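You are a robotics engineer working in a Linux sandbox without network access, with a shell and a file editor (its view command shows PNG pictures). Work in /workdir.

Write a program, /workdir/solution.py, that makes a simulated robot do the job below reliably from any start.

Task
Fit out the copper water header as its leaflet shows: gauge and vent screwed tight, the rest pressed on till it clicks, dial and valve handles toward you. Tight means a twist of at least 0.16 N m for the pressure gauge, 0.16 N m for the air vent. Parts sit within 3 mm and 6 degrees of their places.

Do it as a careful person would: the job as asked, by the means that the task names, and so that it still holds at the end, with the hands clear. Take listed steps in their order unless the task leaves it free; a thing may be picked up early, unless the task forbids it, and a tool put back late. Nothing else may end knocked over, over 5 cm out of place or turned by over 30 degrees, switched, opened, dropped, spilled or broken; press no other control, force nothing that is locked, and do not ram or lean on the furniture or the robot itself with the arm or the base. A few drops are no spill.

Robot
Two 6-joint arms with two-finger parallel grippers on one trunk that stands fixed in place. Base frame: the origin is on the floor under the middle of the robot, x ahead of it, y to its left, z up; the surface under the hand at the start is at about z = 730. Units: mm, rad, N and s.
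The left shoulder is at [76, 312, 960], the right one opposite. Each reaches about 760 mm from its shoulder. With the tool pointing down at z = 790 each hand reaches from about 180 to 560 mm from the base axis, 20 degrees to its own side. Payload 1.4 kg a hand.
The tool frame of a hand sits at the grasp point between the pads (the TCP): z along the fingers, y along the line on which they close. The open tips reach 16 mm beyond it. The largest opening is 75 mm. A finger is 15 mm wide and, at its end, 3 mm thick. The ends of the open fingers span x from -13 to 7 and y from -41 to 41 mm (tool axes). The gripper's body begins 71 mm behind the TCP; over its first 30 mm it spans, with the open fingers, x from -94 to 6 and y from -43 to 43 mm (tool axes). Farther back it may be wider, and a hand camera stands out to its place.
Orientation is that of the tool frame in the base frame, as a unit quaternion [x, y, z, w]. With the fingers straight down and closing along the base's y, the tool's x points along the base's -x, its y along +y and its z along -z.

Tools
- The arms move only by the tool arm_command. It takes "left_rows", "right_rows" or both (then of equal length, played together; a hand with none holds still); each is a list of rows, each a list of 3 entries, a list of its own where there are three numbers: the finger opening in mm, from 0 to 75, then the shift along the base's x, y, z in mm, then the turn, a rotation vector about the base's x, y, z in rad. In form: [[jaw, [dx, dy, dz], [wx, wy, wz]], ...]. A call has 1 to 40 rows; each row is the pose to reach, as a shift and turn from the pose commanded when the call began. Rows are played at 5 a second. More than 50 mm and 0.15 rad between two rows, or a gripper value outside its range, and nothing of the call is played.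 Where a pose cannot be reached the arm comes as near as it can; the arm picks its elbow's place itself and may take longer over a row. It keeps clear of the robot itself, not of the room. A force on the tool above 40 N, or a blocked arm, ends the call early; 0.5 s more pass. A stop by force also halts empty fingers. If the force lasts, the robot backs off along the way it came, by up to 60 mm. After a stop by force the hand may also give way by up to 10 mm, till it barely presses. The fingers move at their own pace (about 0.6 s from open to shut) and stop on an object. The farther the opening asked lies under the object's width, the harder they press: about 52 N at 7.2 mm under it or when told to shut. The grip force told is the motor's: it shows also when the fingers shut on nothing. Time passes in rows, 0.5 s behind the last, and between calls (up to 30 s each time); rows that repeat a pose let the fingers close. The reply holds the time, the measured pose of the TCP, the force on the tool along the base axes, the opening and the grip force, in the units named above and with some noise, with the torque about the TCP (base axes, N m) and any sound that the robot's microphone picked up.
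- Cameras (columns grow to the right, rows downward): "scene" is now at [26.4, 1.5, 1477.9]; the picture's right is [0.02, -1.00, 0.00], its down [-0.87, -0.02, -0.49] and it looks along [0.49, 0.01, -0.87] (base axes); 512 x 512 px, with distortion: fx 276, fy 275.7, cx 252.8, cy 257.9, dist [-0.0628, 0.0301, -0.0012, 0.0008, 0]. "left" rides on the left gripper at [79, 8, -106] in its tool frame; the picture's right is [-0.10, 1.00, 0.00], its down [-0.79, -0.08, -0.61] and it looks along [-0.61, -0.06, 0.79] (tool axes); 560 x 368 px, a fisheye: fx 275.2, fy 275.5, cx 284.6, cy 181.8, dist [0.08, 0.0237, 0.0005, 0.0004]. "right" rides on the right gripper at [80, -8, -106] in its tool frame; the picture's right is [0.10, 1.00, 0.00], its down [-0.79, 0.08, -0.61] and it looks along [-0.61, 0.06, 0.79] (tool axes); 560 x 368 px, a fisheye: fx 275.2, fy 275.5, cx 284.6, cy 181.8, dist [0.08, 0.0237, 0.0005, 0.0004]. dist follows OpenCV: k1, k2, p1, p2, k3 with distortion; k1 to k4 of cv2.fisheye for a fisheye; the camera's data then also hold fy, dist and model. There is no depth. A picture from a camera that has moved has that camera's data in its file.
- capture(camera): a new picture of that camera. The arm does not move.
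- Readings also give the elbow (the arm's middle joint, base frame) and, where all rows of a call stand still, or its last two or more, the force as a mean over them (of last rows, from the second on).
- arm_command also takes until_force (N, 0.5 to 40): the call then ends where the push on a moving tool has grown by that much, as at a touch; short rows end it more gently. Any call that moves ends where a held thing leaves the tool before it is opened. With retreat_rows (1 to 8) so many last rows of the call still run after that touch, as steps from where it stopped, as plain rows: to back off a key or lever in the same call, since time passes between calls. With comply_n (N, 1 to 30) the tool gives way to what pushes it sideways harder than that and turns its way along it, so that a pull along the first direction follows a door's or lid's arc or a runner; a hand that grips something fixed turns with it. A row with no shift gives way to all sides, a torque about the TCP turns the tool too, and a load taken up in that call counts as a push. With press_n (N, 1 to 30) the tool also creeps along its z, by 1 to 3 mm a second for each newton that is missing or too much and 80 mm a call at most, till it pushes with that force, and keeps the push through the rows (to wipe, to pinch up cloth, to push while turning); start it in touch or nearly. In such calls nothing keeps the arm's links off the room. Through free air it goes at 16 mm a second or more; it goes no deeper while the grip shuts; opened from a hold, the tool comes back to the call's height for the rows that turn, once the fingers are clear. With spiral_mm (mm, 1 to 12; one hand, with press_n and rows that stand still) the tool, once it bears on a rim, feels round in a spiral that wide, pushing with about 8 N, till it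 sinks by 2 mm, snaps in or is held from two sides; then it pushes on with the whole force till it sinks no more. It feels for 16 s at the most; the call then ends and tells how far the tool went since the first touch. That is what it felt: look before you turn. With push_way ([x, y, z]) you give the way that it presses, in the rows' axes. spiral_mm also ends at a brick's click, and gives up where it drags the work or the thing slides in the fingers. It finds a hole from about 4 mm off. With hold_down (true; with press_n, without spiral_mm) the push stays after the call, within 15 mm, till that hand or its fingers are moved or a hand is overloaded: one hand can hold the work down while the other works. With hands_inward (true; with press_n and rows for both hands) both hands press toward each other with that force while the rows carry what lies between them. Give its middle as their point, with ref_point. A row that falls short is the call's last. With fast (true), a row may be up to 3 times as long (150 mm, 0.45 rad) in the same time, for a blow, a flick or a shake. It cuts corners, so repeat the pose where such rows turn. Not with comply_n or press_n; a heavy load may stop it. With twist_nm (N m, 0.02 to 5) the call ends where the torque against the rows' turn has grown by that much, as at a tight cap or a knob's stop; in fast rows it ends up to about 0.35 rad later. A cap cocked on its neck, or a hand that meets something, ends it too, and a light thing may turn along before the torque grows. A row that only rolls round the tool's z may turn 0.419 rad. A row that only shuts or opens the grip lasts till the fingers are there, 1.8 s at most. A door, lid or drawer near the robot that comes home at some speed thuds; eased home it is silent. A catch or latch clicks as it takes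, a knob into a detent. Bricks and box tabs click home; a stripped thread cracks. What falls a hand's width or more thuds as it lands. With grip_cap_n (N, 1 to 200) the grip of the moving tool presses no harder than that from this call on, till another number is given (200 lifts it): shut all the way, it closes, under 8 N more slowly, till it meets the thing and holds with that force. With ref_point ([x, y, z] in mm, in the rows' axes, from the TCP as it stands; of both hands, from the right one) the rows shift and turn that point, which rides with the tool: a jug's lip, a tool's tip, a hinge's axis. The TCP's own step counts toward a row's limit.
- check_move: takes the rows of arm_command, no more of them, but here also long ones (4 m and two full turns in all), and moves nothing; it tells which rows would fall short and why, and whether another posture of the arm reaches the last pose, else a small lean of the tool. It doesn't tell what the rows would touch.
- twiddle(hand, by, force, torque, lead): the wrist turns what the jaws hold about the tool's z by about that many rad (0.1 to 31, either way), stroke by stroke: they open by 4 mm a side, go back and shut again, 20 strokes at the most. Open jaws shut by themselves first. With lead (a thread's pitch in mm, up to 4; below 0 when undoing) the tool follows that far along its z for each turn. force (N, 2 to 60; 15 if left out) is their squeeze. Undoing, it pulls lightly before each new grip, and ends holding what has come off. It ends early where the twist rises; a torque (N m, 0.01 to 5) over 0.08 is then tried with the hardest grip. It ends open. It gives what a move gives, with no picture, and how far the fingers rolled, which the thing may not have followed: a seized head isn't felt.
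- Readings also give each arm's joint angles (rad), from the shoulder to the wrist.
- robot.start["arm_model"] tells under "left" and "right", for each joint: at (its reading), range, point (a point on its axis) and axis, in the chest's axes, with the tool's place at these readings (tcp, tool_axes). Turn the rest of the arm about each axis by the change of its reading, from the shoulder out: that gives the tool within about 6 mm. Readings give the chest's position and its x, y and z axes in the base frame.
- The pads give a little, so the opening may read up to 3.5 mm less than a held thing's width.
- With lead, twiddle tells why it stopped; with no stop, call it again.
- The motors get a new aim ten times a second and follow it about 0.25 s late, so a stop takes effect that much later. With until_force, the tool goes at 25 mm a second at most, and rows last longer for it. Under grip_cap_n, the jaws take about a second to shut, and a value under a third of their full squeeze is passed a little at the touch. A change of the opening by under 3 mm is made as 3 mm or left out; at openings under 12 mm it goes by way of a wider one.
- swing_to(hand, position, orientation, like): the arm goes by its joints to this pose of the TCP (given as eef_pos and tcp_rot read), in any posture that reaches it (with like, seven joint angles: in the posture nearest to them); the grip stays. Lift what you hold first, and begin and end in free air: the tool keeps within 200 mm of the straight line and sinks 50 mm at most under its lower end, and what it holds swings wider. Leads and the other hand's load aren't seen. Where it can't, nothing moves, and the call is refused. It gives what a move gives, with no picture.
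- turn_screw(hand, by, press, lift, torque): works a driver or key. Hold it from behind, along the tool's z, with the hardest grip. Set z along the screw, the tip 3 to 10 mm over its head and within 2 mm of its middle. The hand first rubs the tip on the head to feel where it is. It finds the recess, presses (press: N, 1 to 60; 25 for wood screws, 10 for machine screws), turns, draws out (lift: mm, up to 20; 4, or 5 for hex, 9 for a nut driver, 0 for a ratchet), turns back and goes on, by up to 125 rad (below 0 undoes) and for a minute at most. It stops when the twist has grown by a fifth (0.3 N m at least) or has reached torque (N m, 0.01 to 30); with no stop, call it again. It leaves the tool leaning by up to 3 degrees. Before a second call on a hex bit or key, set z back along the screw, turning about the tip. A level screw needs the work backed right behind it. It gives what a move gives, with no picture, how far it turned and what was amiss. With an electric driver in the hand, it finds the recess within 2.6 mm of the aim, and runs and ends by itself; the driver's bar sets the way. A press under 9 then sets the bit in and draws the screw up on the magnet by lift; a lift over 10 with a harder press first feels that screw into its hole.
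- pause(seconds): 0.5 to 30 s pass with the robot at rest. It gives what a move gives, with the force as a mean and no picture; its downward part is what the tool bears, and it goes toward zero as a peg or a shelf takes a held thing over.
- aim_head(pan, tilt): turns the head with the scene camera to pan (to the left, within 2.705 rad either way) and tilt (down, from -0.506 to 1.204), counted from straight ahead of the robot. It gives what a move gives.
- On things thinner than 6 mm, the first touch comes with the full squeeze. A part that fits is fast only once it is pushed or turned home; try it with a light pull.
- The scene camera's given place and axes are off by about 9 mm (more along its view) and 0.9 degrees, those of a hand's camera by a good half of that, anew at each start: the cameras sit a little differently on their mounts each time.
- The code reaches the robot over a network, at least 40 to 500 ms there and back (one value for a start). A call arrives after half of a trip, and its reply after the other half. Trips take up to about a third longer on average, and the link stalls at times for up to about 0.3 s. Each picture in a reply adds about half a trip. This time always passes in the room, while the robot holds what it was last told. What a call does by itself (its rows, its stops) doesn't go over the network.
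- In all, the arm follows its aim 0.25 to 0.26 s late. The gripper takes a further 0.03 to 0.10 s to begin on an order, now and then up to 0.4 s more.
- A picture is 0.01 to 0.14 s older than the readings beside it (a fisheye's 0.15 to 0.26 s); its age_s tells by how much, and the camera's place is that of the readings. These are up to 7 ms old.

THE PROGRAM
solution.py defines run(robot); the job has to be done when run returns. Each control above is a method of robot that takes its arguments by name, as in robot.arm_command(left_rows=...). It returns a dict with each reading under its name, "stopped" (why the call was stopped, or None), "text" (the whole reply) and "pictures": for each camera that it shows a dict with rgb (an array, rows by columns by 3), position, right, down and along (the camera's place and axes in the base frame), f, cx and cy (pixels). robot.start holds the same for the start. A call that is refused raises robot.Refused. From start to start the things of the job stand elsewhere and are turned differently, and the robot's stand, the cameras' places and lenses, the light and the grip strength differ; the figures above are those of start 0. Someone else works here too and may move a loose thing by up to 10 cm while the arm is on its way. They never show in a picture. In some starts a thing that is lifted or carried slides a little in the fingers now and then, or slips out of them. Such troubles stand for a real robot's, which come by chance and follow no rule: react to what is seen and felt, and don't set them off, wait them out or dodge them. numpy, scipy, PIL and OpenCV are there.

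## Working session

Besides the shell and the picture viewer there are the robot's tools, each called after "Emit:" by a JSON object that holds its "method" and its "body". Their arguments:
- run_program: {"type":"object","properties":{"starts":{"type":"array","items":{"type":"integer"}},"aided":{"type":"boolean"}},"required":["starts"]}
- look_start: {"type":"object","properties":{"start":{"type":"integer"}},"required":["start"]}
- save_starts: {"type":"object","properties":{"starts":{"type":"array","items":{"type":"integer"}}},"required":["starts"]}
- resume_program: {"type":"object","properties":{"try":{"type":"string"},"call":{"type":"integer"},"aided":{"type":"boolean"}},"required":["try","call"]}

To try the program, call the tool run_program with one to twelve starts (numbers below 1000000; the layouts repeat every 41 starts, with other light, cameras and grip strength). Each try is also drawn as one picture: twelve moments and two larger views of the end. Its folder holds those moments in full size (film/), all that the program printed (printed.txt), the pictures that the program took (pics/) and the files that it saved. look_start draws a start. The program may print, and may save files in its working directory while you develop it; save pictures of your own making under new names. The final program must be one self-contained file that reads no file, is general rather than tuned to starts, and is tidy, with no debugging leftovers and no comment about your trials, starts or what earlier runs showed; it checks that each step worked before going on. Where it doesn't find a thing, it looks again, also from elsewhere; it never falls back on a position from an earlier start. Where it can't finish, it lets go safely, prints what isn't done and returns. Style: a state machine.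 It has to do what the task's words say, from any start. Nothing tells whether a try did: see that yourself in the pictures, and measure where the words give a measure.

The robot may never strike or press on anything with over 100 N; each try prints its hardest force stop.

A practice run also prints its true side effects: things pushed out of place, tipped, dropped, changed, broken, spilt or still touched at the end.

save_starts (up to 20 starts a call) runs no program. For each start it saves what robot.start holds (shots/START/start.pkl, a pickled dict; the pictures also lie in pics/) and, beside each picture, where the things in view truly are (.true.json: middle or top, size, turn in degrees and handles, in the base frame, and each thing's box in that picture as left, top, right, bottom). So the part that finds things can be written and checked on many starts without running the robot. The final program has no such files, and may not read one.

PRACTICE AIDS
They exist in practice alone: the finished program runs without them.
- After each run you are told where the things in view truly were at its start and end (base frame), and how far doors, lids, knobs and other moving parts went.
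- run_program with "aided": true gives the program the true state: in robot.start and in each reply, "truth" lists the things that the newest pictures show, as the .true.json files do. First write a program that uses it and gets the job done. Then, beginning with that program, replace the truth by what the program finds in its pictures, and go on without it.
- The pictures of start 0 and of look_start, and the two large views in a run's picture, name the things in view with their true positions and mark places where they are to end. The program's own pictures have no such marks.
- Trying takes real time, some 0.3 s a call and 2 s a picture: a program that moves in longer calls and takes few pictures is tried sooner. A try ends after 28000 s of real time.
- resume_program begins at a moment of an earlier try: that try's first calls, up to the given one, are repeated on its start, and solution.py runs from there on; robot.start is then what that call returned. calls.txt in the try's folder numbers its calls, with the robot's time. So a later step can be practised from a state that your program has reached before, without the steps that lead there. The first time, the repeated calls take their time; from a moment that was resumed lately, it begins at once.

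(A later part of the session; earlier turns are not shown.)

```bash
cd /workdir && cat src/k_job.py
```

```text
# --------------------------------------------------------------------------
# The job: a state machine.  Each state's method does one step, checks it and names the next state.
# --------------------------------------------------------------------------

State = Enum("State", "ORIENT SURVEY CHOOSE SEEK SHOVE PICK CARRY PUT_DOWN SET_ON PRESS PUSH_HOME SCREW UNSCREW "
                      "CHECK INSPECT RECOVER LAY_DOWN FINISH DONE")

MOST_EFFORTS, MOST_SEARCHES, MOST_GOES, MOST_TROUBLES = 24, 3, 5, 60
THREAD, THREAD_LEAD = 8 * np.pi, 1.5 / (2 * np.pi)  # rad from a thread's start to its end, and mm for each
TIGHT = 0.4  # N m over the free thread's torque: well above the 0.16 asked for, as the reading holds some friction.
# The aims at a socket and at a stub, in mm away from the camera and across; the wrist yields outward under a load.
SOCKET_PECKS = [[0, 0], [1.5, 0], [-1.5, 0], [0, 1.5], [0, -1.5], [3, 0], [-3, 0]]
STUB_PECKS = [[-1, 0], [-2.8, 0], [-1, 2], [-1, -2], [1, 0], [-4.5, 0], [3, 0]]


class Wrench:
    """The hand that turns a threaded part from above, stroke by stroke: in (sense -1) or out (sense 1)."""

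    def __init__(self, world, part, sense):
        self.jaw, height = (70, 57) if part.kind.name == "gauge" else (46, 52)
        self.part, self.sense, self.centre = part, sense, apply(world.place(part), height * EZ)
        ranges = {s: stroke_range(hand.arm, world.room(part), self.centre, self.jaw) for s, hand in world.hands.items()}
        side = min(ranges, key=ranges.get)
        cost, self.lean, *ends = ranges[side]
        if not np.isfinite(cost):
            raise Trouble("no arm can turn the %s" % part.name)
        self.hand, (self.first, self.last) = world.take(side), ends[::-sense]
        self.at = self.start()

    @property
    def scope(self):
        """The angle that is left of this stroke."""
        return self.sense * (self.last - self.at)

    def start(self):
        """The azimuth at which a stroke begins; the gauge can only be taken by its faces or across its rim."""
        wait = (self.sense * (heading(self.part.pose[:3, 0]) - self.first) + DEG) % (np.pi / 2) - DEG
        return self.first + self.sense * wait * (not self.part.kind.round)

    def tools(self, azimuths, dip=0.0):
        rise = np.clip(THREAD - self.part.turned, 0, THREAD) * THREAD_LEAD
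        return turning_tool(self.centre + (rise - dip) * EZ, azimuths, self.lean)

    def sweep(self, to, dip=0.0, torque=None):
        azimuths = np.linspace(self.at, to, 2 + int(abs(to - self.at) / 0.12))[1:]
        return self.hand.stroke(self.tools(azimuths, dip), torque)

    def grip(self):
        self.hand.grip(0)
        if self.hand.width < 15:
            raise Trouble("the fingers didn't get the %s" % self.part.name)

    def turn(self, angle, dip=0.0, torque=None):
        """Turns the part by an angle, aiming dip below it; tells whether it did before the torque had grown so much."""
        part, before = self.part, self.hand.tool
        whole = self.sweep(self.at + self.sense * angle, dip, torque)
        angle = self.sense * angle if whole else rotvec_of(self.hand.tool @ inv(before))[2]
        self.at, part.turned = self.at + angle, part.turned - angle
        part.pose = nudge(angle * THREAD_LEAD * EZ, angle * EZ, self.centre) @ part.pose
        return whole

    def go_back(self):
        """Opens the fingers and brings them to the start of the next stroke."""
        self.hand.relax()
        self.hand.grip(self.jaw)
        self.sweep(self.start())
        self.at = self.start()
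        self.hand.settle(self.tools(self.at), 1.3)
        self.part.spread = spread_of(0.3, [0.3 * DEG, 0.3 * DEG, 4 * DEG])


class Job:
    def __init__(self, robot):
        self.world = Workplace(robot)
        self.part = self.route = self.goal = self.plan = None
        self.width, self.plain = 0.0, False
        self.troubles = self.fumbles = self.inspections = 0

    @property
    def hand(self):
        return self.world.hand

    def open_parts(self):
        """The parts that are still to be fitted and haven't been given up."""
        def hopeful(p):
            return p.efforts < MOST_EFFORTS and (p.pose is not None or p.searches < MOST_SEARCHES)

        return [p for p in self.world.parts
                if not p.fitted and hopeful(p) and (p.base is None or hopeful(p.base) or p.base.seated and p.base.fast)]

    # ---- seeing what there is

    def orient(self):
        """Parks the arms and finds the header with the head's camera."""
        world = self.world
        world.take(None)
        ahead = world.robot.start["head pan, tilt"][0]
        for tilt, pan in zip(*grid([0.95, 0.75], ahead + np.array([0, 0.6, -0.6, 1.2, -1.2]))):
            view = world.head_view(pan, float(tilt))
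            header = world.spot_header(view)
            if header and abs(heading(header.centre) - pan) > 0.2:
                view = world.head_view(heading(header.centre))
                header = world.spot_header(view)
            if header:
                world.anchor(header, view)
                return State.SURVEY
        print("The header was not found.")
        return State.FINISH

    def survey(self):
        """Looks the bench over and finds the parts, those that are easiest to tell first."""
        world = self.world
        views = world.sweep()
        world.fit_leaflet(views, (20, 12, 7, 4, 2))
        for part in 2 * sorted(world.parts, key=lambda p: ["valve", "pipe", "vent", "gauge", "cap"].index(p.kind.name)):
            if part.pose is None:
                world.find(part, views)
        return State.CHOOSE

    def seek(self):
        """Looks for a lost part: from two sides where it may be and where it was last, then all over the bench."""
        world, part, views = self.world, self.part, []
        part.searches += 1
        for point in [p for p in (part.suspect, part.last) if p is not None]:
            upright = world.at_home(part, point - part.shape.centre[2] * EZ)
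            for distance in (280.0, 210.0):
                views += world.look_at(point if upright else np.append(point[:2], BENCH_Z + 15),
                                       [view.eye for view in views], distance=distance)
            if world.find(part, views, point):
                break
        else:
            views += world.sweep([view.eye for view in views] + [world.header.centre + 300 * EZ] * (part.searches > 1))
            for lost in world.parts:
                if lost.pose is None:
                    world.find(lost, views)
        if part.pose is not None:
            part.searches, part.efforts = 0, part.efforts + 1
        return State.CHOOSE

    # ---- planning

    def picks(self, part, room, play=PLAY, skew=0.0):
        """For each arm, the cost and the tool's pose of each grasp of a part where it lies."""
        kind, costs, tools = part.kind, {}, {}
        lift = 45 if kind.name == "pipe" else 30
        for side, hand in self.world.hands.items():
            (cost,), (tool,) = kind_costs(hand.arm, room, kind, part.pose[None], slice(None), lift, play, skew)
            costs[side], tools[side] = cost + part.aversion(side, tool), tool
        return costs, tools

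    def plan_for(self, part, errand=False, limit=np.inf):
        """Tells whether there is a way to bring a part on, and if so makes it the plan."""
        world = self.world
        room, arms = world.room(part), {side: hand.arm for side, hand in world.hands.items()}
        place = part.pose if part.seated else world.place(part)
        route = Route(arms, room, part.kind, place, world.spots(room)[:0 if part.seated else None], errand)
        best = limit
        for play, skew in [(PLAY, 0)] + SHIFTS[:1 if part.seated else None]:
            costs, tools = self.picks(part, world.room() if skew else room, play, skew)
            cost, side, k = route.first(costs)
            if cost < best:
                best, self.part, self.route = cost, part, route
                self.width, self.plain = part.kind.widths[k], part.kind.plain[k] and not skew
                self.plan = side, tools[side][k], jaw_for(self.width, play), skew
            if best < min(limit, 12):
                break
        return best < limit

    def plan_shove(self, part):
        """Tells whether a part can be pushed toward more room, and if so makes that the plan."""
        world, best = self.world, np.inf
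        room, whole_room = world.room(part), world.room()
        for gain, start, travel in [] if world.at_home(part, part.pose[:3, 3]) else shoves(room, part):
            tools = pushing_tools(start, np.arange(5, 72, 11), np.arange(-2, 3) * 0.6)
            for side, hand in world.hands.items():
                costs = pushing_costs(hand.arm, whole_room, tools)
                k = np.isfinite(costs)
                for share in (0.25, 0.5, 0.75, 1):
                    costs[k] += pushing_costs(hand.arm, room, pose(share * travel) @ tools[k], 1.5) / 4
                costs += part.aversion(side, tools) - gain
                if costs.min() < best:
                    best, self.part, self.plan = costs.min(), part, (side, tools[costs.argmin()], travel)
        return best < np.inf

    def endangered(self, other, part):
        """Whether another part would be hard to get at once this one stands on the header."""
        def cost(*more):
            return min(c.min() for c in self.picks(other, self.world.room(other, more))[0].values())

        place = self.world.place(part)
        if np.linalg.norm((other.centre - place[:3, 3])[:2]) > 220 or other.kind.name == "pipe":
            return False
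        later = cost(Thing(part.shape, place))
        return later > 3.5 and later > 1 + cost()

    def choose(self):
        """Takes up the leaflet's next step; parts that are in its way, or that it would shut in, are moved first."""
        parts = self.open_parts()
        if not parts:
            return State.INSPECT
        for self.part in parts:
            if self.part.pose is None:
                return State.SEEK
        due = sorted((p for p in parts if p.step == parts[0].step), key=lambda p: not p.seated)
        part = self.part = due[0]
        if part.goes >= MOST_GOES and not part.captive:
            part.unseat()
        if part.seated:
            if part.kind.threaded:
                spoilt = part.fast and (self.world.twist(part) > 0 or part.goes > 1)
                return State.UNSCREW if spoilt else State.SCREW
            if (part.fast or part.goes % 2 == 0) and self.plan_for(part):
                return State.PICK
            part.efforts += 5 * part.fast
            return State.CHOOSE if part.fast else State.PUSH_HOME
        loose = [p for p in parts if not p.seated]
        for limit, part in [(limit, part) for limit in (14, np.inf) for part in due]:
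            if self.plan_for(part, limit=limit):
                for other in loose:
                    if other is not part and self.endangered(other, part) and self.plan_for(other, True):
                        break
                return State.PICK
        ends = np.array([due[0].centre, self.world.place(due[0])[:3, 3]])
        near = {p: np.linalg.norm((ends - p.centre)[:, :2], axis=1).min() for p in loose if p is not due[0]}
        for other in sorted(near, key=near.get):
            if near[other] < 130 and other.kind.name != "pipe" and self.plan_for(other, True):
                return State.PICK
        if self.plan_shove(due[0]):
            return State.SHOVE
        due[0].efforts += 4
        due[0].lose()
        return State.CHOOSE

    # ---- taking and leaving

    def follow(self, goal):
        """Looks at the part again, and gives the pose that the tool should take now instead of goal."""
        part, before = self.part, self.part.pose
        self.world.look(self.hand, part)
        if part.pose is None or (np.abs(part.miss(before, part.pose)) > np.repeat([12, 20 * DEG], 3)).any():
            raise Trouble("the %s isn't where it was" % part.name)
        return part.motion(before, part.pose) @ goal

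    def come_round(self, goal, jaw):
        """Brings the open fingers round the part, guided by their camera; gives the tool's pose there."""
        world, hand, part = self.world, self.hand, self.part
        way = hand.way_out(world.room(), goal, jaw)
        hand.travel(world.room(), pose(way) @ goal, jaw)
        part.spread = part.spread + (not part.seated) * spread_of([2, 2, 0.7], 2 * DEG)
        for share, tolerance in ((0.35, 3), (0, 1.2)):
            goal = self.follow(goal)
            if not np.isfinite(tool_costs(hand.arm, world.room(part), goal[None], jaw, 10, 2.5)[0]):
                raise Trouble("the fingers have no room round the %s" % part.name)
            hand.settle(pose(share * way) @ goal, tolerance)
        return goal

    def let_go(self, jaw=None):
        """Opens the fingers, draws them off the part and looks at how it stands."""
        world, hand, part = self.world, self.hand, self.part
        hand.grip(jaw or jaw_for(hand.width + 1))
        hand.part, part.spread = None, spread_of([1.5, 1.5, 1], 3 * DEG)
        hand.glide(pose(hand.way_out(world.room(), hand.tool, hand.jaw)) @ hand.tool)
        world.look(hand, part)
        if part.pose is None:
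            raise Trouble("the %s isn't where it was left" % part.name)
        world.seat(part)

    def hover(self, goal, rises):
        """Brings the shut fingertips down over a pose by the part, guided by their camera; gives that pose."""
        self.hand.travel(self.world.room(), raised(goal, 28), 0)
        for rise in rises:
            goal = self.follow(goal)
            self.hand.settle(raised(goal, rise), 1)
        return goal

    def shove(self):
        """Pushes a part that lies too tight to be gripped a little way off; it is then looked for anew."""
        side, goal, travel = self.plan
        hand, part = self.world.take(side), self.part
        part.efforts += 1
        part.shunned.append((side, goal))
        goal = self.hover(goal, (10, 0))
        part.pose = pose(0.8 * travel) @ part.pose
        part.lose()
        hand.glide(pose(travel) @ goal, 3)
        hand.glide(pose(-travel / 10) @ hand.tool, 5)
        hand.glide(raised(hand.tool, 30), 8)
        return State.CHOOSE

    def pick(self):
        """Takes hold of the part as planned, and lifts it unless it stands on its place."""
        side, goal, jaw, skew = self.plan
        hand = self.world.take(side)
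        part, self.fumbles = self.part, 0
        part.efforts += 1
        part.shunned.append((side, goal))
        goal = self.come_round(goal, jaw)
        hand.grip(0)
        if not -4.5 < hand.width - self.width < 2.5:
            raise Trouble("the fingers didn't get the %s" % part.name)
        hand.part, hand.clicked = part, False
        miss = pose(apply(inv(goal), hand.tool[:3, 3]) * [1, 0, 1])
        hand.grasp = hand.taken = inv(part.pose) @ skewed(goal, -skew, part.pose) @ miss
        if part.seated:
            return State.PRESS
        hand.glide(raised(hand.tool, 45 if part.kind.name == "pipe" else 30), 8)
        self.world.look(hand)
        part.shunned.pop()
        return State.CARRY

    def carry(self):
        """Carries the part over its place, or over a rest on the bench from which it can be taken anew."""
        world, hand, part = self.world, self.hand, self.part
        trusted = self.plain and (hand.sure > 0.4 or part.efforts > 6)
        self.route.room = world.room()
        self.goal, final = self.route.goal(hand.side, hand.grasp, jaw_for(self.width), trusted)
        if self.goal is None:
            return State.LAY_DOWN
        hand.travel(world.room(), raised(self.goal, part.kind.entry + 22 if final else 28) @ hand.grasp)
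        self.watch_load()
        return State.SET_ON if final else State.PUT_DOWN

    def watch_load(self):
        """Looks at the held part, which has to sit in the fingers much as it was thought to."""
        grasp = self.hand.grasp
        self.world.look(self.hand)
        if np.linalg.norm(rotvec_of(inv(grasp) @ self.hand.grasp)) > 8 * DEG:
            raise Trouble("the %s sits otherwise in the fingers" % self.part.name)

    def steer(self, goal, tolerance):
        """Moves the held part to a pose, as far as the readings tell."""
        hand = self.hand
        hand.settle(self.part.motion(hand.held, goal) @ hand.tool, tolerance, 8)

    def put_down(self):
        """Sets the part down on the bench."""
        hand, part = self.hand, self.part
        self.route.tried.append(apply(self.goal, part.kind.middle))
        self.steer(raised(self.goal, 5), 2.5)
        hand.sink(0.5 - part.miss(hand.held, self.goal)[2], 8)
        hand.sink(14, 2.4, TOUCH / 2)
        part.lay(raised(hand.held, part.miss(hand.held, self.goal)[2]), spread_of(2, 3 * DEG))
        if hand.force[2] > TOUCH:
            hand.relax()
        self.let_go()
        return State.CHOOSE

    # ---- fitting

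    def bring(self, goal, tolerance):
        """Steers the held part to a pose till a picture shows it there."""
        for _ in range(5):
            self.steer(goal, tolerance)
            self.watch_load()
            miss = self.part.miss(self.part.pose, goal)
            if np.linalg.norm(miss[:2]) < tolerance and abs(miss[2]) < 2 and np.linalg.norm(miss[3:]) < 1.5 * DEG:
                return
        if np.linalg.norm(miss[:3]) > 3 or np.linalg.norm(miss[3:]) > 3 * DEG:
            raise Trouble("the %s couldn't be steered to its place" % self.part.name)

    def height(self):
        """How far the held part is above its place, by the readings."""
        return self.hand.held[2, 3] + FLEX * self.hand.force[2] - self.world.place(self.part)[2, 3]

    def slide_on(self):
        """Lowers a part that is to be pressed on; tells whether it got past the rim before it met resistance."""
        entry = self.part.kind.entry
        binds = 1 if self.part.kind.name == "cap" else 8
        self.hand.sink(entry + 20, 3.8, TOUCH)
        return self.height() < (entry + binds) / 2

    def start_thread(self):
        """Lowers a threaded part till it bears, and rubs it round; tells whether a picture shows it in its socket."""
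        hand, part = self.hand, self.part
        hand.sink(16, 2.7, TOUCH / 2)
        hand.dither(2.0)
        self.world.look(hand, strained=True)
        miss = part.miss(part.pose, self.goal)
        straight = np.linalg.norm(miss[:2]) < 3 and np.linalg.norm(miss[3:]) < 5 * DEG
        return straight and -miss[2] < part.kind.entry - 2.2 and (hand.sure > 0.3 or part.efforts > 6)

    def set_on(self):
        """Lowers the part onto its stub or into its socket; where it meets the rim, it tries a little to the side."""
        hand, part = self.hand, self.part
        threaded, above = part.kind.threaded, raised(self.goal, part.kind.entry + 4)
        away = spin(EZ, heading(self.goal[:3, 3] - apply(hand.tool, CAMERA)))
        for peck in SOCKET_PECKS if threaded else STUB_PECKS:
            self.bring(pose(apply(away, [*peck, 0])) @ above, 0.75 if threaded else 1.2)
            if self.start_thread() if threaded else self.slide_on():
                break
            hand.relax()
            hand.glide(raised(hand.tool, max(part.kind.entry + 6 - self.height(), 5)), 4)
            self.watch_load()
        else:
            raise Trouble("the %s didn't go in" % part.name)
        part.seated = True
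        if not threaded:
            return State.PRESS
        hand.relax()
        part.pose = raised(self.goal, THREAD * THREAD_LEAD)
        self.let_go()
        return State.CHOOSE

    def straighten(self):
        """Sets the held part upright, with its handle to the front: clicked on, it still has some play."""
        world, hand, part = self.world, self.hand, self.part
        pivot = world.place(part.base or part)[:3, 3]
        for _ in range(5):
            world.look(hand, strained=True)
            sway, twist = world.sway(part, True), world.twist(part)
            if np.linalg.norm(sway) < 1 and abs(twist) < 1.5 * DEG:
                break
            swing = np.clip(np.cross(EZ, sway) / world.lever(part), -1.5 * DEG, 1.5 * DEG)
            hand.push(np.array([0, 0, 0, *swing[:2], np.clip(twist, -0.3, 0.3)]), pivot)

    def press(self):
        """Presses the held part on till it clicks."""
        world, hand, part = self.world, self.hand, self.part
        place = world.place(part)
        if not part.fast:
            part.goes += 1
            part.fast = hand.press(place[:3, 3], self.height() + 12)
        if part.fast and part.kind.name != "cap":
            self.straighten()
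        part.pose = raised(place, 0 if part.fast else max(self.height(), 1)) @ spin(EZ, -world.twist(part))
        self.let_go()
        return State.CHECK

    def push_home(self):
        """Presses a part home from above with the shut fingertips, where a grip on it wouldn't hold."""
        world, part = self.world, self.part
        part.efforts, part.goes = part.efforts + 1, part.goes + 1
        tools = pushing_tools(apply(part.pose, 2 * part.kind.middle), np.arange(12, 56, 6))
        costs = {side: pushing_costs(hand.arm, world.room(part), tools) for side, hand in world.hands.items()}
        side = min(costs, key=lambda s: costs[s].min())
        if not np.isfinite(costs[side].min()):
            raise Trouble("no arm can push on the %s" % part.name)
        hand = world.take(side)
        goal = self.hover(tools[costs[side].argmin()], (10, 5))
        hand.clicked = False
        hand.sink(15, 3, TOUCH)
        part.fast = hand.press(part.pose[:3, 3], part.pose[2, 3] - world.place(part)[2, 3] + 16)
        if part.fast:
            part.pose = raised(part.pose, world.place(part)[2, 3] - part.pose[2, 3])
        hand.glide(raised(goal, 25), 6)
        part.spread = spread_of([1.5, 1.5, 1], 2 * DEG)
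        world.look(hand)
        return State.CHECK

    def check(self):
        """Judges the part that was just fitted; a valve's handle is seen best from the front."""
        world, part = self.world, self.part
        if part.fast and part.kind.name == "valve":
            part.spread = spread_of(0.7, [DEG, DEG, 5 * DEG])
            world.tell_front(part, self.hand, world.look_at(part.centre, distance=190.0, frontal=True))
        lax = part.kind.threaded or part.efforts > 10
        self.judge(part, *((5 * DEG, 2.6) if lax else (3 * DEG, 2.0)), close=True)
        return State.CHOOSE

    def judge(self, part, most_twist, most_sway, close=False):
        """Counts a part as fitted if it is fast on its place and faces the right way; a pipe has to stand straight."""
        twist = self.world.twist(part)
        sway = np.linalg.norm(self.world.sway(part, close)) if part.base else 0
        part.fitted = part.seated and part.fast and abs(twist) < most_twist and sway < most_sway
        if part.fitted:
            part.pose = self.world.place(part) @ spin(EZ, -twist)
        elif part.fast and not part.kind.threaded:
            part.efforts += 3

    def screw(self):
        """Turns a threaded part down till it is tight, bearing on it during the first stroke."""
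        part = self.part
        part.efforts += 1
        wrench, free, most = Wrench(self.world, part, -1), [], max(THREAD, part.turned) + 2 * np.pi
        self.come_round(wrench.tools(wrench.at), wrench.jaw)
        while not self.tighten(wrench, free):
            if part.turned > most:
                raise Trouble("the %s doesn't get tight" % part.name)
            wrench.go_back()
            self.follow(wrench.tools(wrench.at))
        self.hand.relax()
        part.fast, part.goes = True, part.goes + 1
        part.pose = self.world.place(part) @ spin(EZ, -self.world.twist(part))
        self.let_go(wrench.jaw)
        return State.CHECK

    def tighten(self, wrench, free):
        """One stroke, in small steps near the thread's end; free gathers the free thread's torques."""
        hand, part = self.hand, self.part
        dip, loaded, careful = 0 if part.captive else 4.5, 0.0, False
        wrench.grip()
        if dip:
            wrench.turn(0, dip)
        while wrench.scope > DEG:
            easy = THREAD - 50 * DEG - part.turned
            careful = careful or easy < 3 * DEG
            step = min(wrench.scope, 2.5 * DEG if careful else easy)
            whole = wrench.turn(step, dip, None if careful else 0.5)
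            if whole and not careful:
                free.append(hand.moment[2])
            torque = hand.moment[2] - (np.median(free) if free else 0.1)
            loaded = (loaded + step) * (careful and torque > TIGHT / 2)
            if careful and (torque > TIGHT or loaded > 20 * DEG):
                return True
            careful = careful or not whole
        return False

    def unscrew(self):
        """Undoes a part whose thread ends with the dial the wrong way, so that it can be set in anew."""
        part = self.part
        part.efforts += 1
        wrench = Wrench(self.world, part, 1)
        self.come_round(wrench.tools(wrench.at), wrench.jaw)
        while True:
            wrench.grip()
            wrench.turn(min(wrench.scope, part.turned + 30 * DEG))
            if part.turned < -25 * DEG:
                break
            wrench.go_back()
            self.follow(wrench.tools(wrench.at))
        self.hand.relax()
        part.unseat()
        self.let_go(wrench.jaw)
        return State.CHOOSE

    # ---- the end, and what goes wrong

    def inspect(self):
        """Looks the header over; a part that is missing or faces the wrong way is taken up again."""
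        world, views = self.world, []
        self.inspections += 1
        for y in (110, -110):
            views += world.look_at(apply(world.header.pose, [0, y, 90]), distance=260.0, frontal=True)
        views = [view for view in views if view.sure > 0.4]
        for part in world.parts:
            if part.fitted and views:
                part.pose, part.spread = world.place(part), world.play(part)
                refine(views, world.scene(), [part], (4, 3, 2))
                if part.kind.name == "valve":
                    world.tell_front(part, self.hand, views)
                share, area = np.array([view.agreement(world.scene(), part) for view in views]).T
                self.judge(part, 5.2 * DEG, 2.3)
                if area.sum() > 400 and share @ area < 0.3 * area.sum():
                    part.lose()
        return State.CHOOSE if self.open_parts() and self.inspections < 3 else State.FINISH

    def recover(self):
        """After a trouble: takes the strain off; a loose part in the hand is carried on, anything else let go."""
        world, hand = self.world, self.hand
        hand.relax()
        if hand.part and not hand.part.seated:
            self.fumbles += 1
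            self.plain = self.plain and self.fumbles < 2
            if self.fumbles > 3:
                return State.LAY_DOWN
            if world.room().clearance(hand.arm, hand.q, hand.width, hand.load) < 12:
                hand.glide(raised(hand.tool, 20), 6)
            world.look(hand)
            return State.CARRY
        if hand.part or hand.jaw == 0 and hand.width > 6:
            hand.part = None
            hand.grip(jaw_for(hand.width))
        if world.room().clearance(hand.arm, hand.q, hand.width) < 12:
            hand.glide(pose(hand.way_out(world.room(), hand.tool, hand.width)) @ hand.tool, 8)
        return State.CHOOSE if self.part else State.SURVEY if world.header else State.ORIENT

    def lay_down(self):
        """Lowers a part that can't be brought anywhere till it touches something, and lets it go there."""
        hand, part = self.hand, self.part
        part.efforts += 2
        try:
            hand.sink(hand.headroom(self.world.room()), 4, TOUCH)
            hand.relax()
        finally:
            part.pose, hand.part = hand.held, None
        self.let_go()
        return State.CHOOSE

    def finish(self):
        """Lets go, parks the arms and tells what isn't done."""
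        world = self.world
        try:
            if self.hand.part and not self.hand.part.seated:
                self.lay_down()
            self.recover()
            world.take(None)
        except Exception as trouble:
            print("The arms are not parked: %s." % trouble)
        left = [part.name for part in world.parts if not part.fitted]
        print("Not done: %s." % ", ".join(left) if left else "The header is fitted out.")
        return State.DONE

    def step(self, state):
        """Runs one state.  A refused call or a fit that breaks down is a trouble like any other."""
        try:
            return getattr(self, state.name.lower())()
        except Exception as trouble:
            print("%s: %s." % (state.name, trouble))
            self.troubles += 1
            return State.RECOVER if self.troubles < MOST_TROUBLES else State.FINISH


def run(robot):
    job, state = Job(robot), State.ORIENT
    while state is not State.DONE:
        state = job.step(state)
```

```bash
cd /workdir && cat src/j_workplace.py
```

```text
# --------------------------------------------------------------------------
# The workplace: what is known of it, and the looks that keep this up to date.
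# --------------------------------------------------------------------------

VALVES = {"orange": (ORANGE, -75), "white": (WHITE, -25), "blue": (BLUE, 75), "red": (RED, 125)}
RACK_HOLES = pose([[x, 285, 6] for x in (-95, -45, 5, 55)])
ON_RIM = pose([0, 0, 5.3]) @ spin(EY, 69 * DEG) @ spin(EZ, np.pi / 2)  # The gauge can stand on its rim and foot.
FIRM = spread_of(0.01, 1e-4)
Fit = namedtuple("Fit", "merit quality thing")


class Part(Thing):
    """A part of the kit: the materials that give it away, its step on the leaflet and its place on the header.

    It has no pose while it isn't known where it is.  It is seated once it stands on its place, fast once it has
    clicked or is tight, and fitted once it also faces the right way."""

    def __init__(self, name, shape, keys, step, y, z, base=None):
        super().__init__(shape, None)
        self.name, self.kind, self.keys, self.step, self.base = name, kind_of(name.split()[-1]), keys, step, base
        self.place = pose([0, y, z]) @ spin(EZ, np.pi)
        self.last = self.suspect = None  # Where it was seen last, and where a picture shows something like it.
        self.seated = self.fast = self.fitted = False
        self.efforts = self.searches = self.goes = 0  # Goes are those at making it fast, since it was seated.
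        self.turned, self.collar, self.shunned = 0.0, 0.0, []

    @property
    def captive(self):
        return self.fast or self.turned > 0

    def lay(self, T, spread):
        """Takes this pose; if it is near one of the part's rests, the part is taken to lie just so on the bench."""
        if self.kind.name == "pipe" and T[2, 2] < -0.5:
            T = T @ self.kind.reversal
        middle = apply(T, self.kind.middle)
        for rest in self.kind.rests:
            up = rest[2, :3]
            if self.kind.round:
                up = np.append(unit(T[2, :2]) * np.hypot(*up[:2]), up[2])
            rise = BENCH_Z + apply(rest, self.kind.middle)[2] - middle[2]
            if angle_between(up, T[2, :3]) < 5 * DEG and abs(rise) < 2.5:
                T = nudge(rise * EZ, np.cross(T[:3, :3] @ up, EZ), middle) @ T
                spread = np.linalg.inv(np.linalg.inv(spread) + np.diag(np.array([0, 0, 2, 60, 60, 0]) ** 2))
        self.pose, self.spread = T, spread

    def lose(self):
        self.last = self.last if self.pose is None else self.centre
        self.pose, self.seated, self.fitted, self.collar = None, False, False, 0.0

    def unseat(self):
        self.seated, self.fast, self.turned, self.goes = False, False, 0.0, 0

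    def aversion(self, side, tools):
        """What it costs to come to it with tool poses like those that have failed."""
        costs = np.zeros(len(tools))
        for T in [T for failed, T in self.shunned if failed == side]:
            swing = np.linalg.norm(rotvec_of(inv(T) @ tools), axis=1)
            costs += 5 * np.exp(-((np.linalg.norm(tools[:, :3, 3] - T[:3, 3], axis=1) + 40 * swing) / 14) ** 2)
        return costs

    def motion(self, start, end):
        """The motion from one of its poses to another; a round part's spin about its axis is left out."""
        if not self.kind.round:
            return end @ inv(start)
        middle = apply(start, self.kind.middle)
        swing = unit(np.cross(start[:3, 2], end[:3, 2])) * angle_between(start[:3, 2], end[:3, 2])
        return nudge(apply(end, self.kind.middle) - middle, swing, middle)

    def miss(self, T, goal):
        """The [shift of its lower end, turn] that brings the part from T to a goal."""
        return difference(self.motion(T, goal) @ T, T, T[:3, 3])


def kit():
    """The parts in the order of the leaflet's steps."""
    valves = [Part(c + " valve", valve_shape(key), [key], 3, y, 60) for c, (key, y) in VALVES.items()]
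    pipes = [Part(c + " pipe", pipe_shape(key), [key], 4, y, 102, valve)
             for (c, (key, y)), valve in zip(VALVES.items(), valves)]
    return [Part("pressure gauge", gauge_shape(), [BLACK, DIAL], 1, 190, 55),
            Part("air vent", vent_shape(), [BRASS], 1, -190, 55),
            Part("outer stop cap", cap_shape(), [BRASS], 2, -125, 60),
            Part("inner stop cap", cap_shape(), [BRASS], 2, 25, 60)] + valves + pipes


class Workplace:
    """The header is the anchor: once found it stays put, and the arms' errors take up the rest."""

    def __init__(self, robot):
        self.robot = robot
        self.hands = {side: Hand(robot, side) for side in SIGN}
        self.parts, self.fixed = kit(), [Thing(PLATE, np.eye(4))]
        self.header = self.leaflet = None
        self.hand = self.hands["left"]  # The one that moved last.

    def place(self, part):
        return self.header.pose @ part.place

    def twist(self, part):
        """How far a part has yet to turn about the upright to face as it should."""
        return 0.0 if part.kind.round else wrap(heading(self.place(part)[:3, 0]) - heading(part.pose[:3, 0]))

    def sway(self, part, close=False):
        """The level shift that brings a part's middle over its place.

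        One close picture tells little of how far off a pipe is, but it leans as its valve does."""
        if close and part.base:
            return -part.base.pose[:3, 2] * [1, 1, 0] * self.lever(part)
        return (self.place(part)[:3, 3] - apply(part.pose, part.kind.middle)) * [1, 1, 0]

    def lever(self, part):
        """How far a fitted part's middle is above the point about which it can lean."""
        return part.kind.middle[2] + part.place[2, 3] - (part.base or part).place[2, 3]

    def play(self, part):
        """The spread of a fitted part's pose: a pressed one can lean about its stub, a pipe also in its valve."""
        lean, lever = (1e-4 if part.kind.threaded else 1.5 * DEG), np.eye(6)
        lever[:3, 3:] = np.cross(self.lever(part) * EZ, np.eye(3))
        own = spread_of(0.01, (0.7 if part.base else 0.1) * DEG)
        return lever @ spread_of(0.4, [lean, lean, 2.5 * DEG]) @ lever.T + own

    def seat(self, part):
        """Notes whether a part stands on its place.

        A thread ends whole turns from where it began, so a dial has to face the right way from the start."""
        x, y, z = part.pose[:3, 3] - self.place(part)[:3, 3]
        part.seated = np.hypot(x, y) < 6 and -5 < z < part.kind.entry - 2 and part.pose[2, 2] > np.cos(8 * DEG)
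        if part.kind.threaded and not part.captive and abs(self.twist(part)) > 3.5 * DEG:
            part.seated = False
        if not part.seated:
            part.unseat()

    def scene(self, without=None):
        held = [hand.part for hand in self.hands.values()]
        return self.fixed + [p for p in self.parts if p.pose is not None and p is not without and p not in held]

    def room(self, without=None, more=()):
        if self.header is None:
            return Room(self.fixed)
        return Room([*self.scene(without)[1:], Thing(OTHER_KIT, self.header.pose), *more], self.header.pose)

    def take(self, side):
        """Parks the arms, all but the one on this side, and gives the hand to work with."""
        for hand in sorted(self.hands.values(), key=lambda h: h.q[0]):
            if hand.side != side and np.abs(hand.q - PARKED).max() > 0.1:
                self.hand = hand
                hand.travel(self.room(), PARKED)
        self.hand = self.hands.get(side, self.hand)
        return self.hand

    def spots(self, room, count=5):
        """Free places on the bench before the header that the arms reach well."""
        x, y = grid(np.arange(-165, -70, 15), np.arange(-260, 241, 20))
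        points = apply(self.header.pose, np.stack([x, y, 0 * x + 15], 1))
        free = room.gaps(points, 45.0)
        strain = np.stack([np.abs(np.linalg.norm((points - shoulder(s))[:, :2], axis=1) - 400) for s in SIGN], 1)
        costs = strain.min(1) + 0.4 * strain.max(1) - 4 * free + 1.5 * np.maximum(-120 - x, 0)
        costs, spots = np.where(free > 0, costs, np.inf), []
        while len(spots) < count and np.isfinite(costs.min()):
            spots.append(points[costs.argmin()] - 15 * EZ)
            costs[np.linalg.norm(points - points[costs.argmin()], axis=1) < 75] = np.inf
        return np.reshape(spots, (-1, 3))

    # ---- the fixed things

    def head_view(self, pan, tilt=0.95):
        self.robot.aim_head(pan=float(pan), tilt=tilt)
        picture = self.robot.capture(camera="scene")["pictures"]["scene"]
        return View(picture, stated_pose(picture), spread_of(6, 0.6 * DEG))

    def spot_header(self, view):
        """The header as a head picture shows it, or None."""
        copper = (view.shares[..., COPPER] > 128).astype(np.uint8)
        count, blobs = cv2.connectedComponents(cv2.dilate(copper, np.ones((7, 7))))
        sizes = np.bincount(blobs[copper > 0], minlength=count)
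        for blob in [b for b in np.argsort(-sizes)[:3] if sizes[b] > 150]:
            points = view.on_level(np.argwhere((blobs == blob) & (copper > 0))[:, ::-1], BENCH_Z + 45)[:, :2]
            middle = points.mean(0)
            across = np.linalg.eigh(np.cov(points.T))[1][:, 0]
            T = pose([*middle, BENCH_Z]) @ spin(EZ, heading(across * np.sign(across @ middle)))
            T = search(lambda poses, k: view.match(HEADER, poses, 7, 8 / (k + 1)), T, T[:3, 3],
                       spread_of([10, 30, 0.01], [1e-4, 1e-4, 2 * DEG], T))[0]
            header = Thing(HEADER, T, spread_of([20, 20, 0.01], [1e-4, 1e-4, 3 * DEG]))
            refine([view], [header], [header, view], (3, 2, 2))
            share, area = view.agreement([header], header)
            if share > 0.6 and area > 9000:
                return header
        return None

    def anchor(self, header, view):
        """Settles the header and its surroundings; the leaflet stands somewhere behind it."""
        header.spread = FIRM
        x, y, yaw = grid(np.arange(100, 300, 15), np.arange(-280, 260, 15), np.arange(-20, 21, 5) * DEG)
        poses = header.pose @ pose(np.stack([x, y, 0 * x], 1)) @ spin(EZ, yaw)
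        self.header, self.leaflet = header, Thing(LEAFLET, poses[view.match(LEAFLET, poses, 24, 10).argmax()])
        self.fixed += [header, Thing(TIMBER, header.pose), self.leaflet]
        self.fit_leaflet([view], (8, 5, 3, 2))

    def fit_leaflet(self, views, reaches):
        self.leaflet.spread = spread_of([12, 12, 0.01], [1e-4, 1e-4, 4 * DEG])
        refine(views, self.scene(), [self.leaflet], reaches)
        self.leaflet.spread = None

    # ---- looks with a hand's camera

    def look(self, hand, target=None, strained=False):
        """Takes a picture and corrects the arm, the held part and the loose parts in sight by it.

        A strained arm bends, so nothing is learnt about it then."""
        view, scene = hand.view(), self.scene()
        view.spread = view.spread + strained * spread_of(3, 0.8 * DEG)
        sighted = [p for p in scene if p in self.parts and view.lens.inside(view.pixels(p.centre), -30)]
        sighted.sort(key=lambda p: (p is not target, np.linalg.norm(p.centre - view.eye)))
        loose = [p for p in sighted if not p.fitted or p.kind.name in ("valve", "pipe")][:5]
        for part in [p for p in loose if p.fitted]:
            part.pose, part.spread = self.place(part), self.play(part)
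        expected = [thing.pose for thing in [view] + loose]

        def score(poses, k):
            return sum(view.match(t.shape, expected[0] @ inv(poses) @ t.pose, 8, 9 / (k + 1))
                       for t in [self.header, *sighted])

        for wide in (np.trace(view.spread[3:, 3:]) > (1.2 * DEG) ** 2, True):
            for thing, T in zip([view] + loose, expected):
                thing.pose = T
            if wide:
                view.expect([])
                view.pose = search(score, view.pose, view.centre, 1.5 * view.spread + spread_of(2, DEG), 200, 7, 8)[0]
            spreads = refine([view], scene, [view] + loose, (7, 4, 3, 2, 2), expected)
            sure, length = np.array([support(view, scene, t) for t in [self.header] + sighted[:1]]).T
            view.sure = sure @ length / (length.sum() + 1)
            if wide or view.sure > 0.55:
                break
        if view.sure < 0.3:
            for thing, T in zip([view] + loose, expected):
                thing.pose = T
        else:
            for part, spread in zip(loose, spreads[1:]):
                part.spread = spread + spread_of(0.5, 0.5 * DEG)
            if not strained:
                hand.arm.learn(hand.q, view.pose @ inv(hand.mount), spreads[0])
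        if hand.part:
            self.fit_load(hand, view, scene)
        part = hand.part or target
        if part and part.kind.name in ("valve", "cap") and not part.captive:
            self.tell_ends(part, hand, view)
        if part and part.kind.name == "valve":
            self.tell_front(part, hand, [view])
        if hand.part:
            view.riders.append(Thing(part.shape, inv(view.pose) @ part.pose))
        if view.sure > 0.4 or target:
            self.confirm([p for p in sighted if p is target or not p.seated], view, target)
        return view

    def fit_load(self, hand, view, scene):
        """Finds how the held part sits in the fingers; it may have slid along the pads or swung between them."""
        part, tool, view.riders = hand.part, view.pose @ inv(hand.mount), view.riders[:1]
        lever = np.eye(6)
        lever[:3, 3:] = np.cross(apply(tool @ inv(hand.taken), part.shape.centre) - tool[:3, 3], np.eye(3))

        def fit(start, expected, slide, swing, reaches=(4, 3, 2, 2)):
            spread = lever @ spread_of([slide, 0.4, slide], [DEG, swing, DEG], tool) @ lever.T
            load = Thing(part.shape, start, spread + spin_spread(3 * DEG, expected))
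            refine([view], scene + [load], [load], reaches, [expected])
            return support(view, scene + [load], load)[0], load.pose

        def cover(poses, k):
            """Counts pixels, not the part's area: else a pose farther off would always fit as well."""
            far = np.linalg.norm(apply(poses, part.shape.centre) - view.eye, axis=1)
            return view.match(part.shape, poses, 3.5, 4 / (k + 1)) * (140 / far) ** 2

        sure, T = fit(tool @ inv(hand.grasp), tool @ inv(hand.taken), 0.8, 1.5 * DEG)
        surer, slid = fit(T, tool @ inv(hand.taken), 2.5, 5 * DEG, (9, 6, 4, 3, 2, 2))
        if surer > sure + 0.06:
            sure, T, hand.taken = surer, slid, inv(slid) @ tool
        if sure < 0.6:
            view.expect(scene)
            wide = spread_of([5, 0.5, 5], [2 * DEG, 12 * DEG, 2 * DEG], tool) + spin_spread(8 * DEG, T)
            slid = search(cover, T, tool[:3, 3], wide, pull=3)[0]
            surer, slid = fit(slid, slid, 3, 6 * DEG)
            if surer > max(sure + 0.2, 0.55) and cover(np.array([T, slid]), 4).argmax():
                sure, T, hand.taken = surer, slid, inv(slid) @ tool
        part.pose, hand.grasp, hand.sure = T, inv(T) @ tool, sure

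    def tell_ends(self, part, hand, view):
        """Adds up the area that speaks for the part's collar and bore being at its foot; if not, reverses its pose."""
        scene, reversal = self.scene(part), part.kind.reversal
        own, other = (np.prod(view.agreement(scene + [t], t, (BLACK, BORE)))
                      for t in (part, Thing(part.shape, part.pose @ reversal)))
        part.collar = min(part.collar + (own - other) * (abs(own - other) > 12), 70)
        if part.collar < -30:
            part.collar = -part.collar
            part.unseat()
            hand.reframe(part, reversal)

    def tell_front(self, part, hand, views):
        """Spins a valve's pose about its axis if the pictures show its handle much better on another side."""
        angles, points = wrap(circle(36)), part.shape.surface(6)[0]
        poses, areas = part.pose @ spin(EZ, angles), np.zeros(len(angles))
        for view in views:
            view.expect(self.scene(part))
            areas += view.likeness(part.shape, poses)
        best = np.argmax(np.where(apply(poses, points)[..., 2].min(1) > BENCH_Z - 3, areas, 0))
        if areas[best] > max(areas[np.abs(angles) < 25 * DEG].max(), 0) + 60:
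            part.spread = part.spread + spin_spread(5 * DEG, part.pose)
            hand.reframe(part, spin(EZ, angles[best]))

    def confirm(self, parts, view, target):
        """Parts that the picture doesn't show where they were are looked for nearby."""
        scene, gone = self.scene(), []
        for part in parts:
            share, area = view.agreement(scene, part)
            if part is target and not (part.captive or part.goes):
                gone += [part] * bool(area > 250 and share + support(view, scene, part)[0] < 1.05)
            elif area > 400 and share < 0.25 and np.linalg.norm(part.centre - view.eye) < 400:
                gone.append(part)
        for part in gone:
            part.lose()
        for part in gone:
            self.find(part, [view], part.last, 130)

    def vantage(self, hand, room, target, distance, used, frontal):
        """The cost and the posture of the best look at a point, from above or from the front; used eyes are shunned."""
        arm, ahead = hand.arm, heading(target - shoulder(hand.side))
        azimuth, tilt, roll, aim, far = grid(ahead + np.arange(-3, 4) * 0.35, np.arange(-30, 41, 10) * DEG,
                                             [-1.2, -0.6, 0, 0.6, 1.2], np.array([16, 28]) * DEG, [0.85, 1, 1.25])
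        T = tool_axes(azimuth, tilt, roll)
        ray = (T[:, :3, :3] @ np.stack([-np.sin(aim), 0 * aim, np.cos(aim)], 1)[..., None])[..., 0]
        eye = target - ray * (far * distance)[:, None]
        T[:, :3, 3] = eye - T[:, :3, :3] @ hand.mount[:3, 3]
        q, ok = arm.solve(T)
        cost = (2 + 6 * frontal) * angle_between(ray, frontal * self.header.pose[:3, 0] - EZ) ** 2
        cost += 3 * np.abs(far - 1) + 0.5 * np.abs(roll) + 0.02 / np.abs(ok)
        cost += 0.3 * np.abs(azimuth - ahead) + 0.3 * np.abs(q - hand.q).max(1)
        cost += sum(3 * np.exp(-(angle_between(eye - target, e - target) / 0.4) ** 2) for e in used)
        k = np.flatnonzero((ok > 0.05) & (T[:, 2, 3] > BENCH_Z + 100))
        k = k[np.argsort(cost[k])[:300]]
        k = k[room.clearance(arm, q[k], OPEN) > 22] if len(k) else k
        for i in k[:30]:
            if cast(self.fixed, eye[i], ray[i:i + 1])[0][0] > far[i] * distance - 30:
                return cost[i], q[i]
        return np.inf, None

    def look_at(self, target, used=(), sides=tuple(SIGN), distance=290.0, frontal=False):
        """The views, one or none, of a point by whichever hand can look at it best."""
        room = self.room()
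        options = {side: self.vantage(self.hands[side], room, target, distance, used, frontal) for side in sides}
        side = min(sides, key=lambda s: options[s][0] + frontal * (s != self.hand.side))
        if options[side][1] is None:
            return []
        hand = self.take(side)
        hand.travel(room, options[side][1], OPEN)
        return [self.look(hand)]

    def sweep(self, used=()):
        """Views of the whole bench round the header."""
        views = []
        for side, sign in SIGN.items():
            for x, y in ((0, 60), (-140, 90), (-140, 270), (90, 270), (110, 90)):
                point = apply(self.header.pose, [x, sign * y, 15])
                views += self.look_at(point, used, (side,) if x == 0 else tuple(SIGN))
        return views

    # ---- finding loose parts

    def homes(self, part):
        """Poses in which a part is held upright: on its place, if it was last seen there, and in the pipes' rack."""
        place, homes = self.place(part), []
        if part.last is not None and np.linalg.norm(part.last - apply(place, part.shape.centre)) < 30:
            rise, twist = grid(np.linspace(0, part.kind.entry / 2, 3), circle(1 if part.kind.round else 12))
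            homes.append(pose(np.outer(rise, EZ)) @ place @ spin(EZ, twist))
        return homes + [self.header.pose @ RACK_HOLES] * (part.kind.name == "pipe")

    def at_home(self, part, feet):
        """Whether the part would be on its place or in the rack with its foot at these points."""
        homes = np.vstack([self.place(part)[None], *self.homes(part)])[:, :3, 3]
        return np.linalg.norm(feet[..., None, :] - homes, axis=-1).min(-1) < 6

    def clues(self, part, views, near, radius):
        """The part's homes, and a few points near which the pictures show its materials."""
        x, y = np.arange(BENCH_LOW[0] - 12, 270, 6.0), np.arange(BENCH_LOW[1] - 12, 380, 6.0)
        found = []
        for height, trust in ((15, 1.0), (45, 0.8), (70, 0.6)):
            points = apply(self.header.pose, np.stack(grid(x, y, [height]), 1))
            total, weight = np.zeros(len(points)), 1.0
            for view in views:
                local = apply(inv(view.pose), points)
                votes = [view.votes(local, key, 7) for key in part.keys]
                _, seen, far = votes[0]
                closeness = np.minimum(300 / far, 1.5) * seen
                total, weight = total + closeness * sum(np.maximum(v[0] + 0.3, 0) for v in votes), weight + closeness
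            total = total / weight * (near is None or np.linalg.norm((points - near)[:, :2], axis=1) < radius)
            peaks = total == cv2.dilate(total.reshape(len(x), len(y)), np.ones((7, 7))).ravel()
            found += [(total[i] * trust, points[i]) for i in np.flatnonzero(peaks & (total > 0.05))]
        clues = []
        for _, point in sorted(found, key=lambda f: -f[0]):
            if all(np.linalg.norm((point - c)[:2]) > 30 for c in clues):
                clues.append(point)
        return [apply(poses, part.kind.middle).mean(0) for poses in self.homes(part)] + clues[:5]

    def guesses(self, part, clue, odd):
        """Groups of poses to try near a clue: the part's usual rests, or any odd way of lying."""
        shape, kind = part.shape, part.kind
        if odd:
            groups = np.split(pose(R=Rotation.random(960, 1).as_matrix()), 8)
        else:
            rests = [*kind.rests] + [ON_RIM] * (kind.name == "gauge")
            groups = [half for rest in rests for half in np.array_split(kind.turned(rest, 20), 2) if len(half)]
        shifts = pose(np.stack(grid(*[np.arange(-2, 3) * (11 if odd else 9)] * 2, [0]), 1) + [*clue[:2], BENCH_Z])
        for i, T in enumerate(groups):
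            lowest = apply(T, shape.surface(5)[0])[..., 2].min(1)
            rise = -lowest if i < 6 else np.maximum(14 - lowest, clue[2] - BENCH_Z - apply(T, shape.centre)[:, 2])
            T = pose(-apply(T, shape.centre) * [1, 1, 0] + np.outer(rise * odd, EZ)) @ T
            yield (shifts[:, None] @ T).reshape(-1, 4, 4)
        for poses in self.homes(part):
            if not odd and np.linalg.norm(apply(poses, kind.middle) - clue, axis=1).min() < 60:
                yield poses

    def polish(self, part, views, room, T, spread):
        """The part fitted to the pictures from a first guess, and its score."""
        shape, scene = part.shape, self.scene(part)
        points = shape.surface(7)[0]

        def score(poses, k):
            p = apply(poses, points)
            gap = np.minimum(room.gaps(p, 0.0), p[..., 2] - BENCH_Z).min(1)
            gap = gap * ~self.at_home(part, poses[:, :3, 3])
            votes = sum(v.match(shape, poses, 5 if k < 3 else 3.5, 4 / (k + 1)) for v in views)
            return votes / len(views) - 25 * np.maximum(np.abs(gap - 0.5) - 2, 0)

        thing = Thing(shape, search(score, T, apply(T, shape.centre), spread, 70, 5, 2)[0], spread)
        thing.spread = refine(views, scene + [thing], [thing], (3, 2, 2))[0] + spread_of(1, 1.5 * DEG)
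        return score(thing.pose[None], 6)[0], thing

    def examine(self, part, views, room, clue):
        """How well the pictures bear out the part near a clue, from 0 to 1, and the part at its best pose there."""
        scene = self.scene(part)
        flat, loose = spread_of([4, 4, 0.4], np.array([1, 1, 8]) * DEG), spread_of(4, 12 * DEG)
        views = [v for v in views if v.votes(apply(inv(v.pose), clue[None]), 0, 7)[1][0]
                 and v.lens.inside(v.pixels(clue), 15) and lookup(v.shares, v.pixels(clue), ROBOT) < 0.5]
        views = sorted(views, key=lambda v: np.linalg.norm(v.eye - clue))[:3]

        def rated(T, spread):
            value, thing = self.polish(part, views, room, T, spread)
            edges = np.array([support(v, scene + [thing], thing) for v in views])
            faces = np.array([v.agreement(scene + [thing], thing) for v in views])
            quality = min(a.prod(1).sum() / (a[:, 1].sum() + least) for a, least in ((edges, 10), (faces, 50)))
            quality += 0.2 * self.at_home(part, thing.pose[:3, 3])
            return Fit(max(value, 1) * (quality + 0.3) * (1.06 if spread is flat else 1), quality, thing)

        def fits(groups, count, spread, blur=4):
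            """The best pose of each of the best groups, polished."""
            scores = [sum(v.match(part.shape, poses, 2 * blur, blur) for v in views) for poses in groups]
            ranked = sorted(zip(scores, groups), key=lambda pair: -pair[0].max())[:count]
            return [rated(poses[s.argmax()], spread) for s, poses in ranked if s.max() > 0]

        def better(fit, others):
            return max([fit] + others, key=lambda f: f.merit)

        fit = better(Fit(0.0, 0.0, None), fits(list(self.guesses(part, clue, False)), 4, flat) if views else [])
        if fit.thing and fit.quality < 0.85:
            fit = better(fit, [rated(fit.thing.pose, loose)] + fits(list(self.guesses(part, clue, True)), 5, loose))
            for _ in range(2 if fit.quality > 0.25 else 0):
                groups = np.array_split(fit.thing.pose @ part.kind.lookalikes, 2 if part.kind.round else 6)
                fit = better(fit, fits(groups, 4, loose, 2))
        return fit.quality, fit.thing

    def find(self, part, views, near=None, radius=170.0):
        """Looks for a lost part in some pictures, anywhere or near a point, and tells whether it is there.

        Where it only may be is noted for a closer look; the longer it is sought, the less is asked of a find."""
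        room, best, found = self.room(), 0.0, None
        for view in views:
            view.expect(self.scene())
        for clue in self.clues(part, views, near, radius):
            quality, thing = self.examine(part, views, room, clue)
            if quality > best:
                best, found = quality, thing
            if best > 0.75:
                break
        for view in views:
            view.expect(None)
        if best > 0.6 - 0.08 * part.searches:
            part.lay(found.pose, found.spread)
            for T in self.header.pose @ RACK_HOLES if part.base else ():
                if np.linalg.norm(part.centre - apply(T, part.kind.middle)) < 9 and part.pose[2, 2] > 0.98:
                    part.pose, part.spread = T, spread_of(1, DEG)
            self.seat(part)
        part.suspect = found.centre if part.pose is None and best > 0.3 else None
        return part.pose is not None
```

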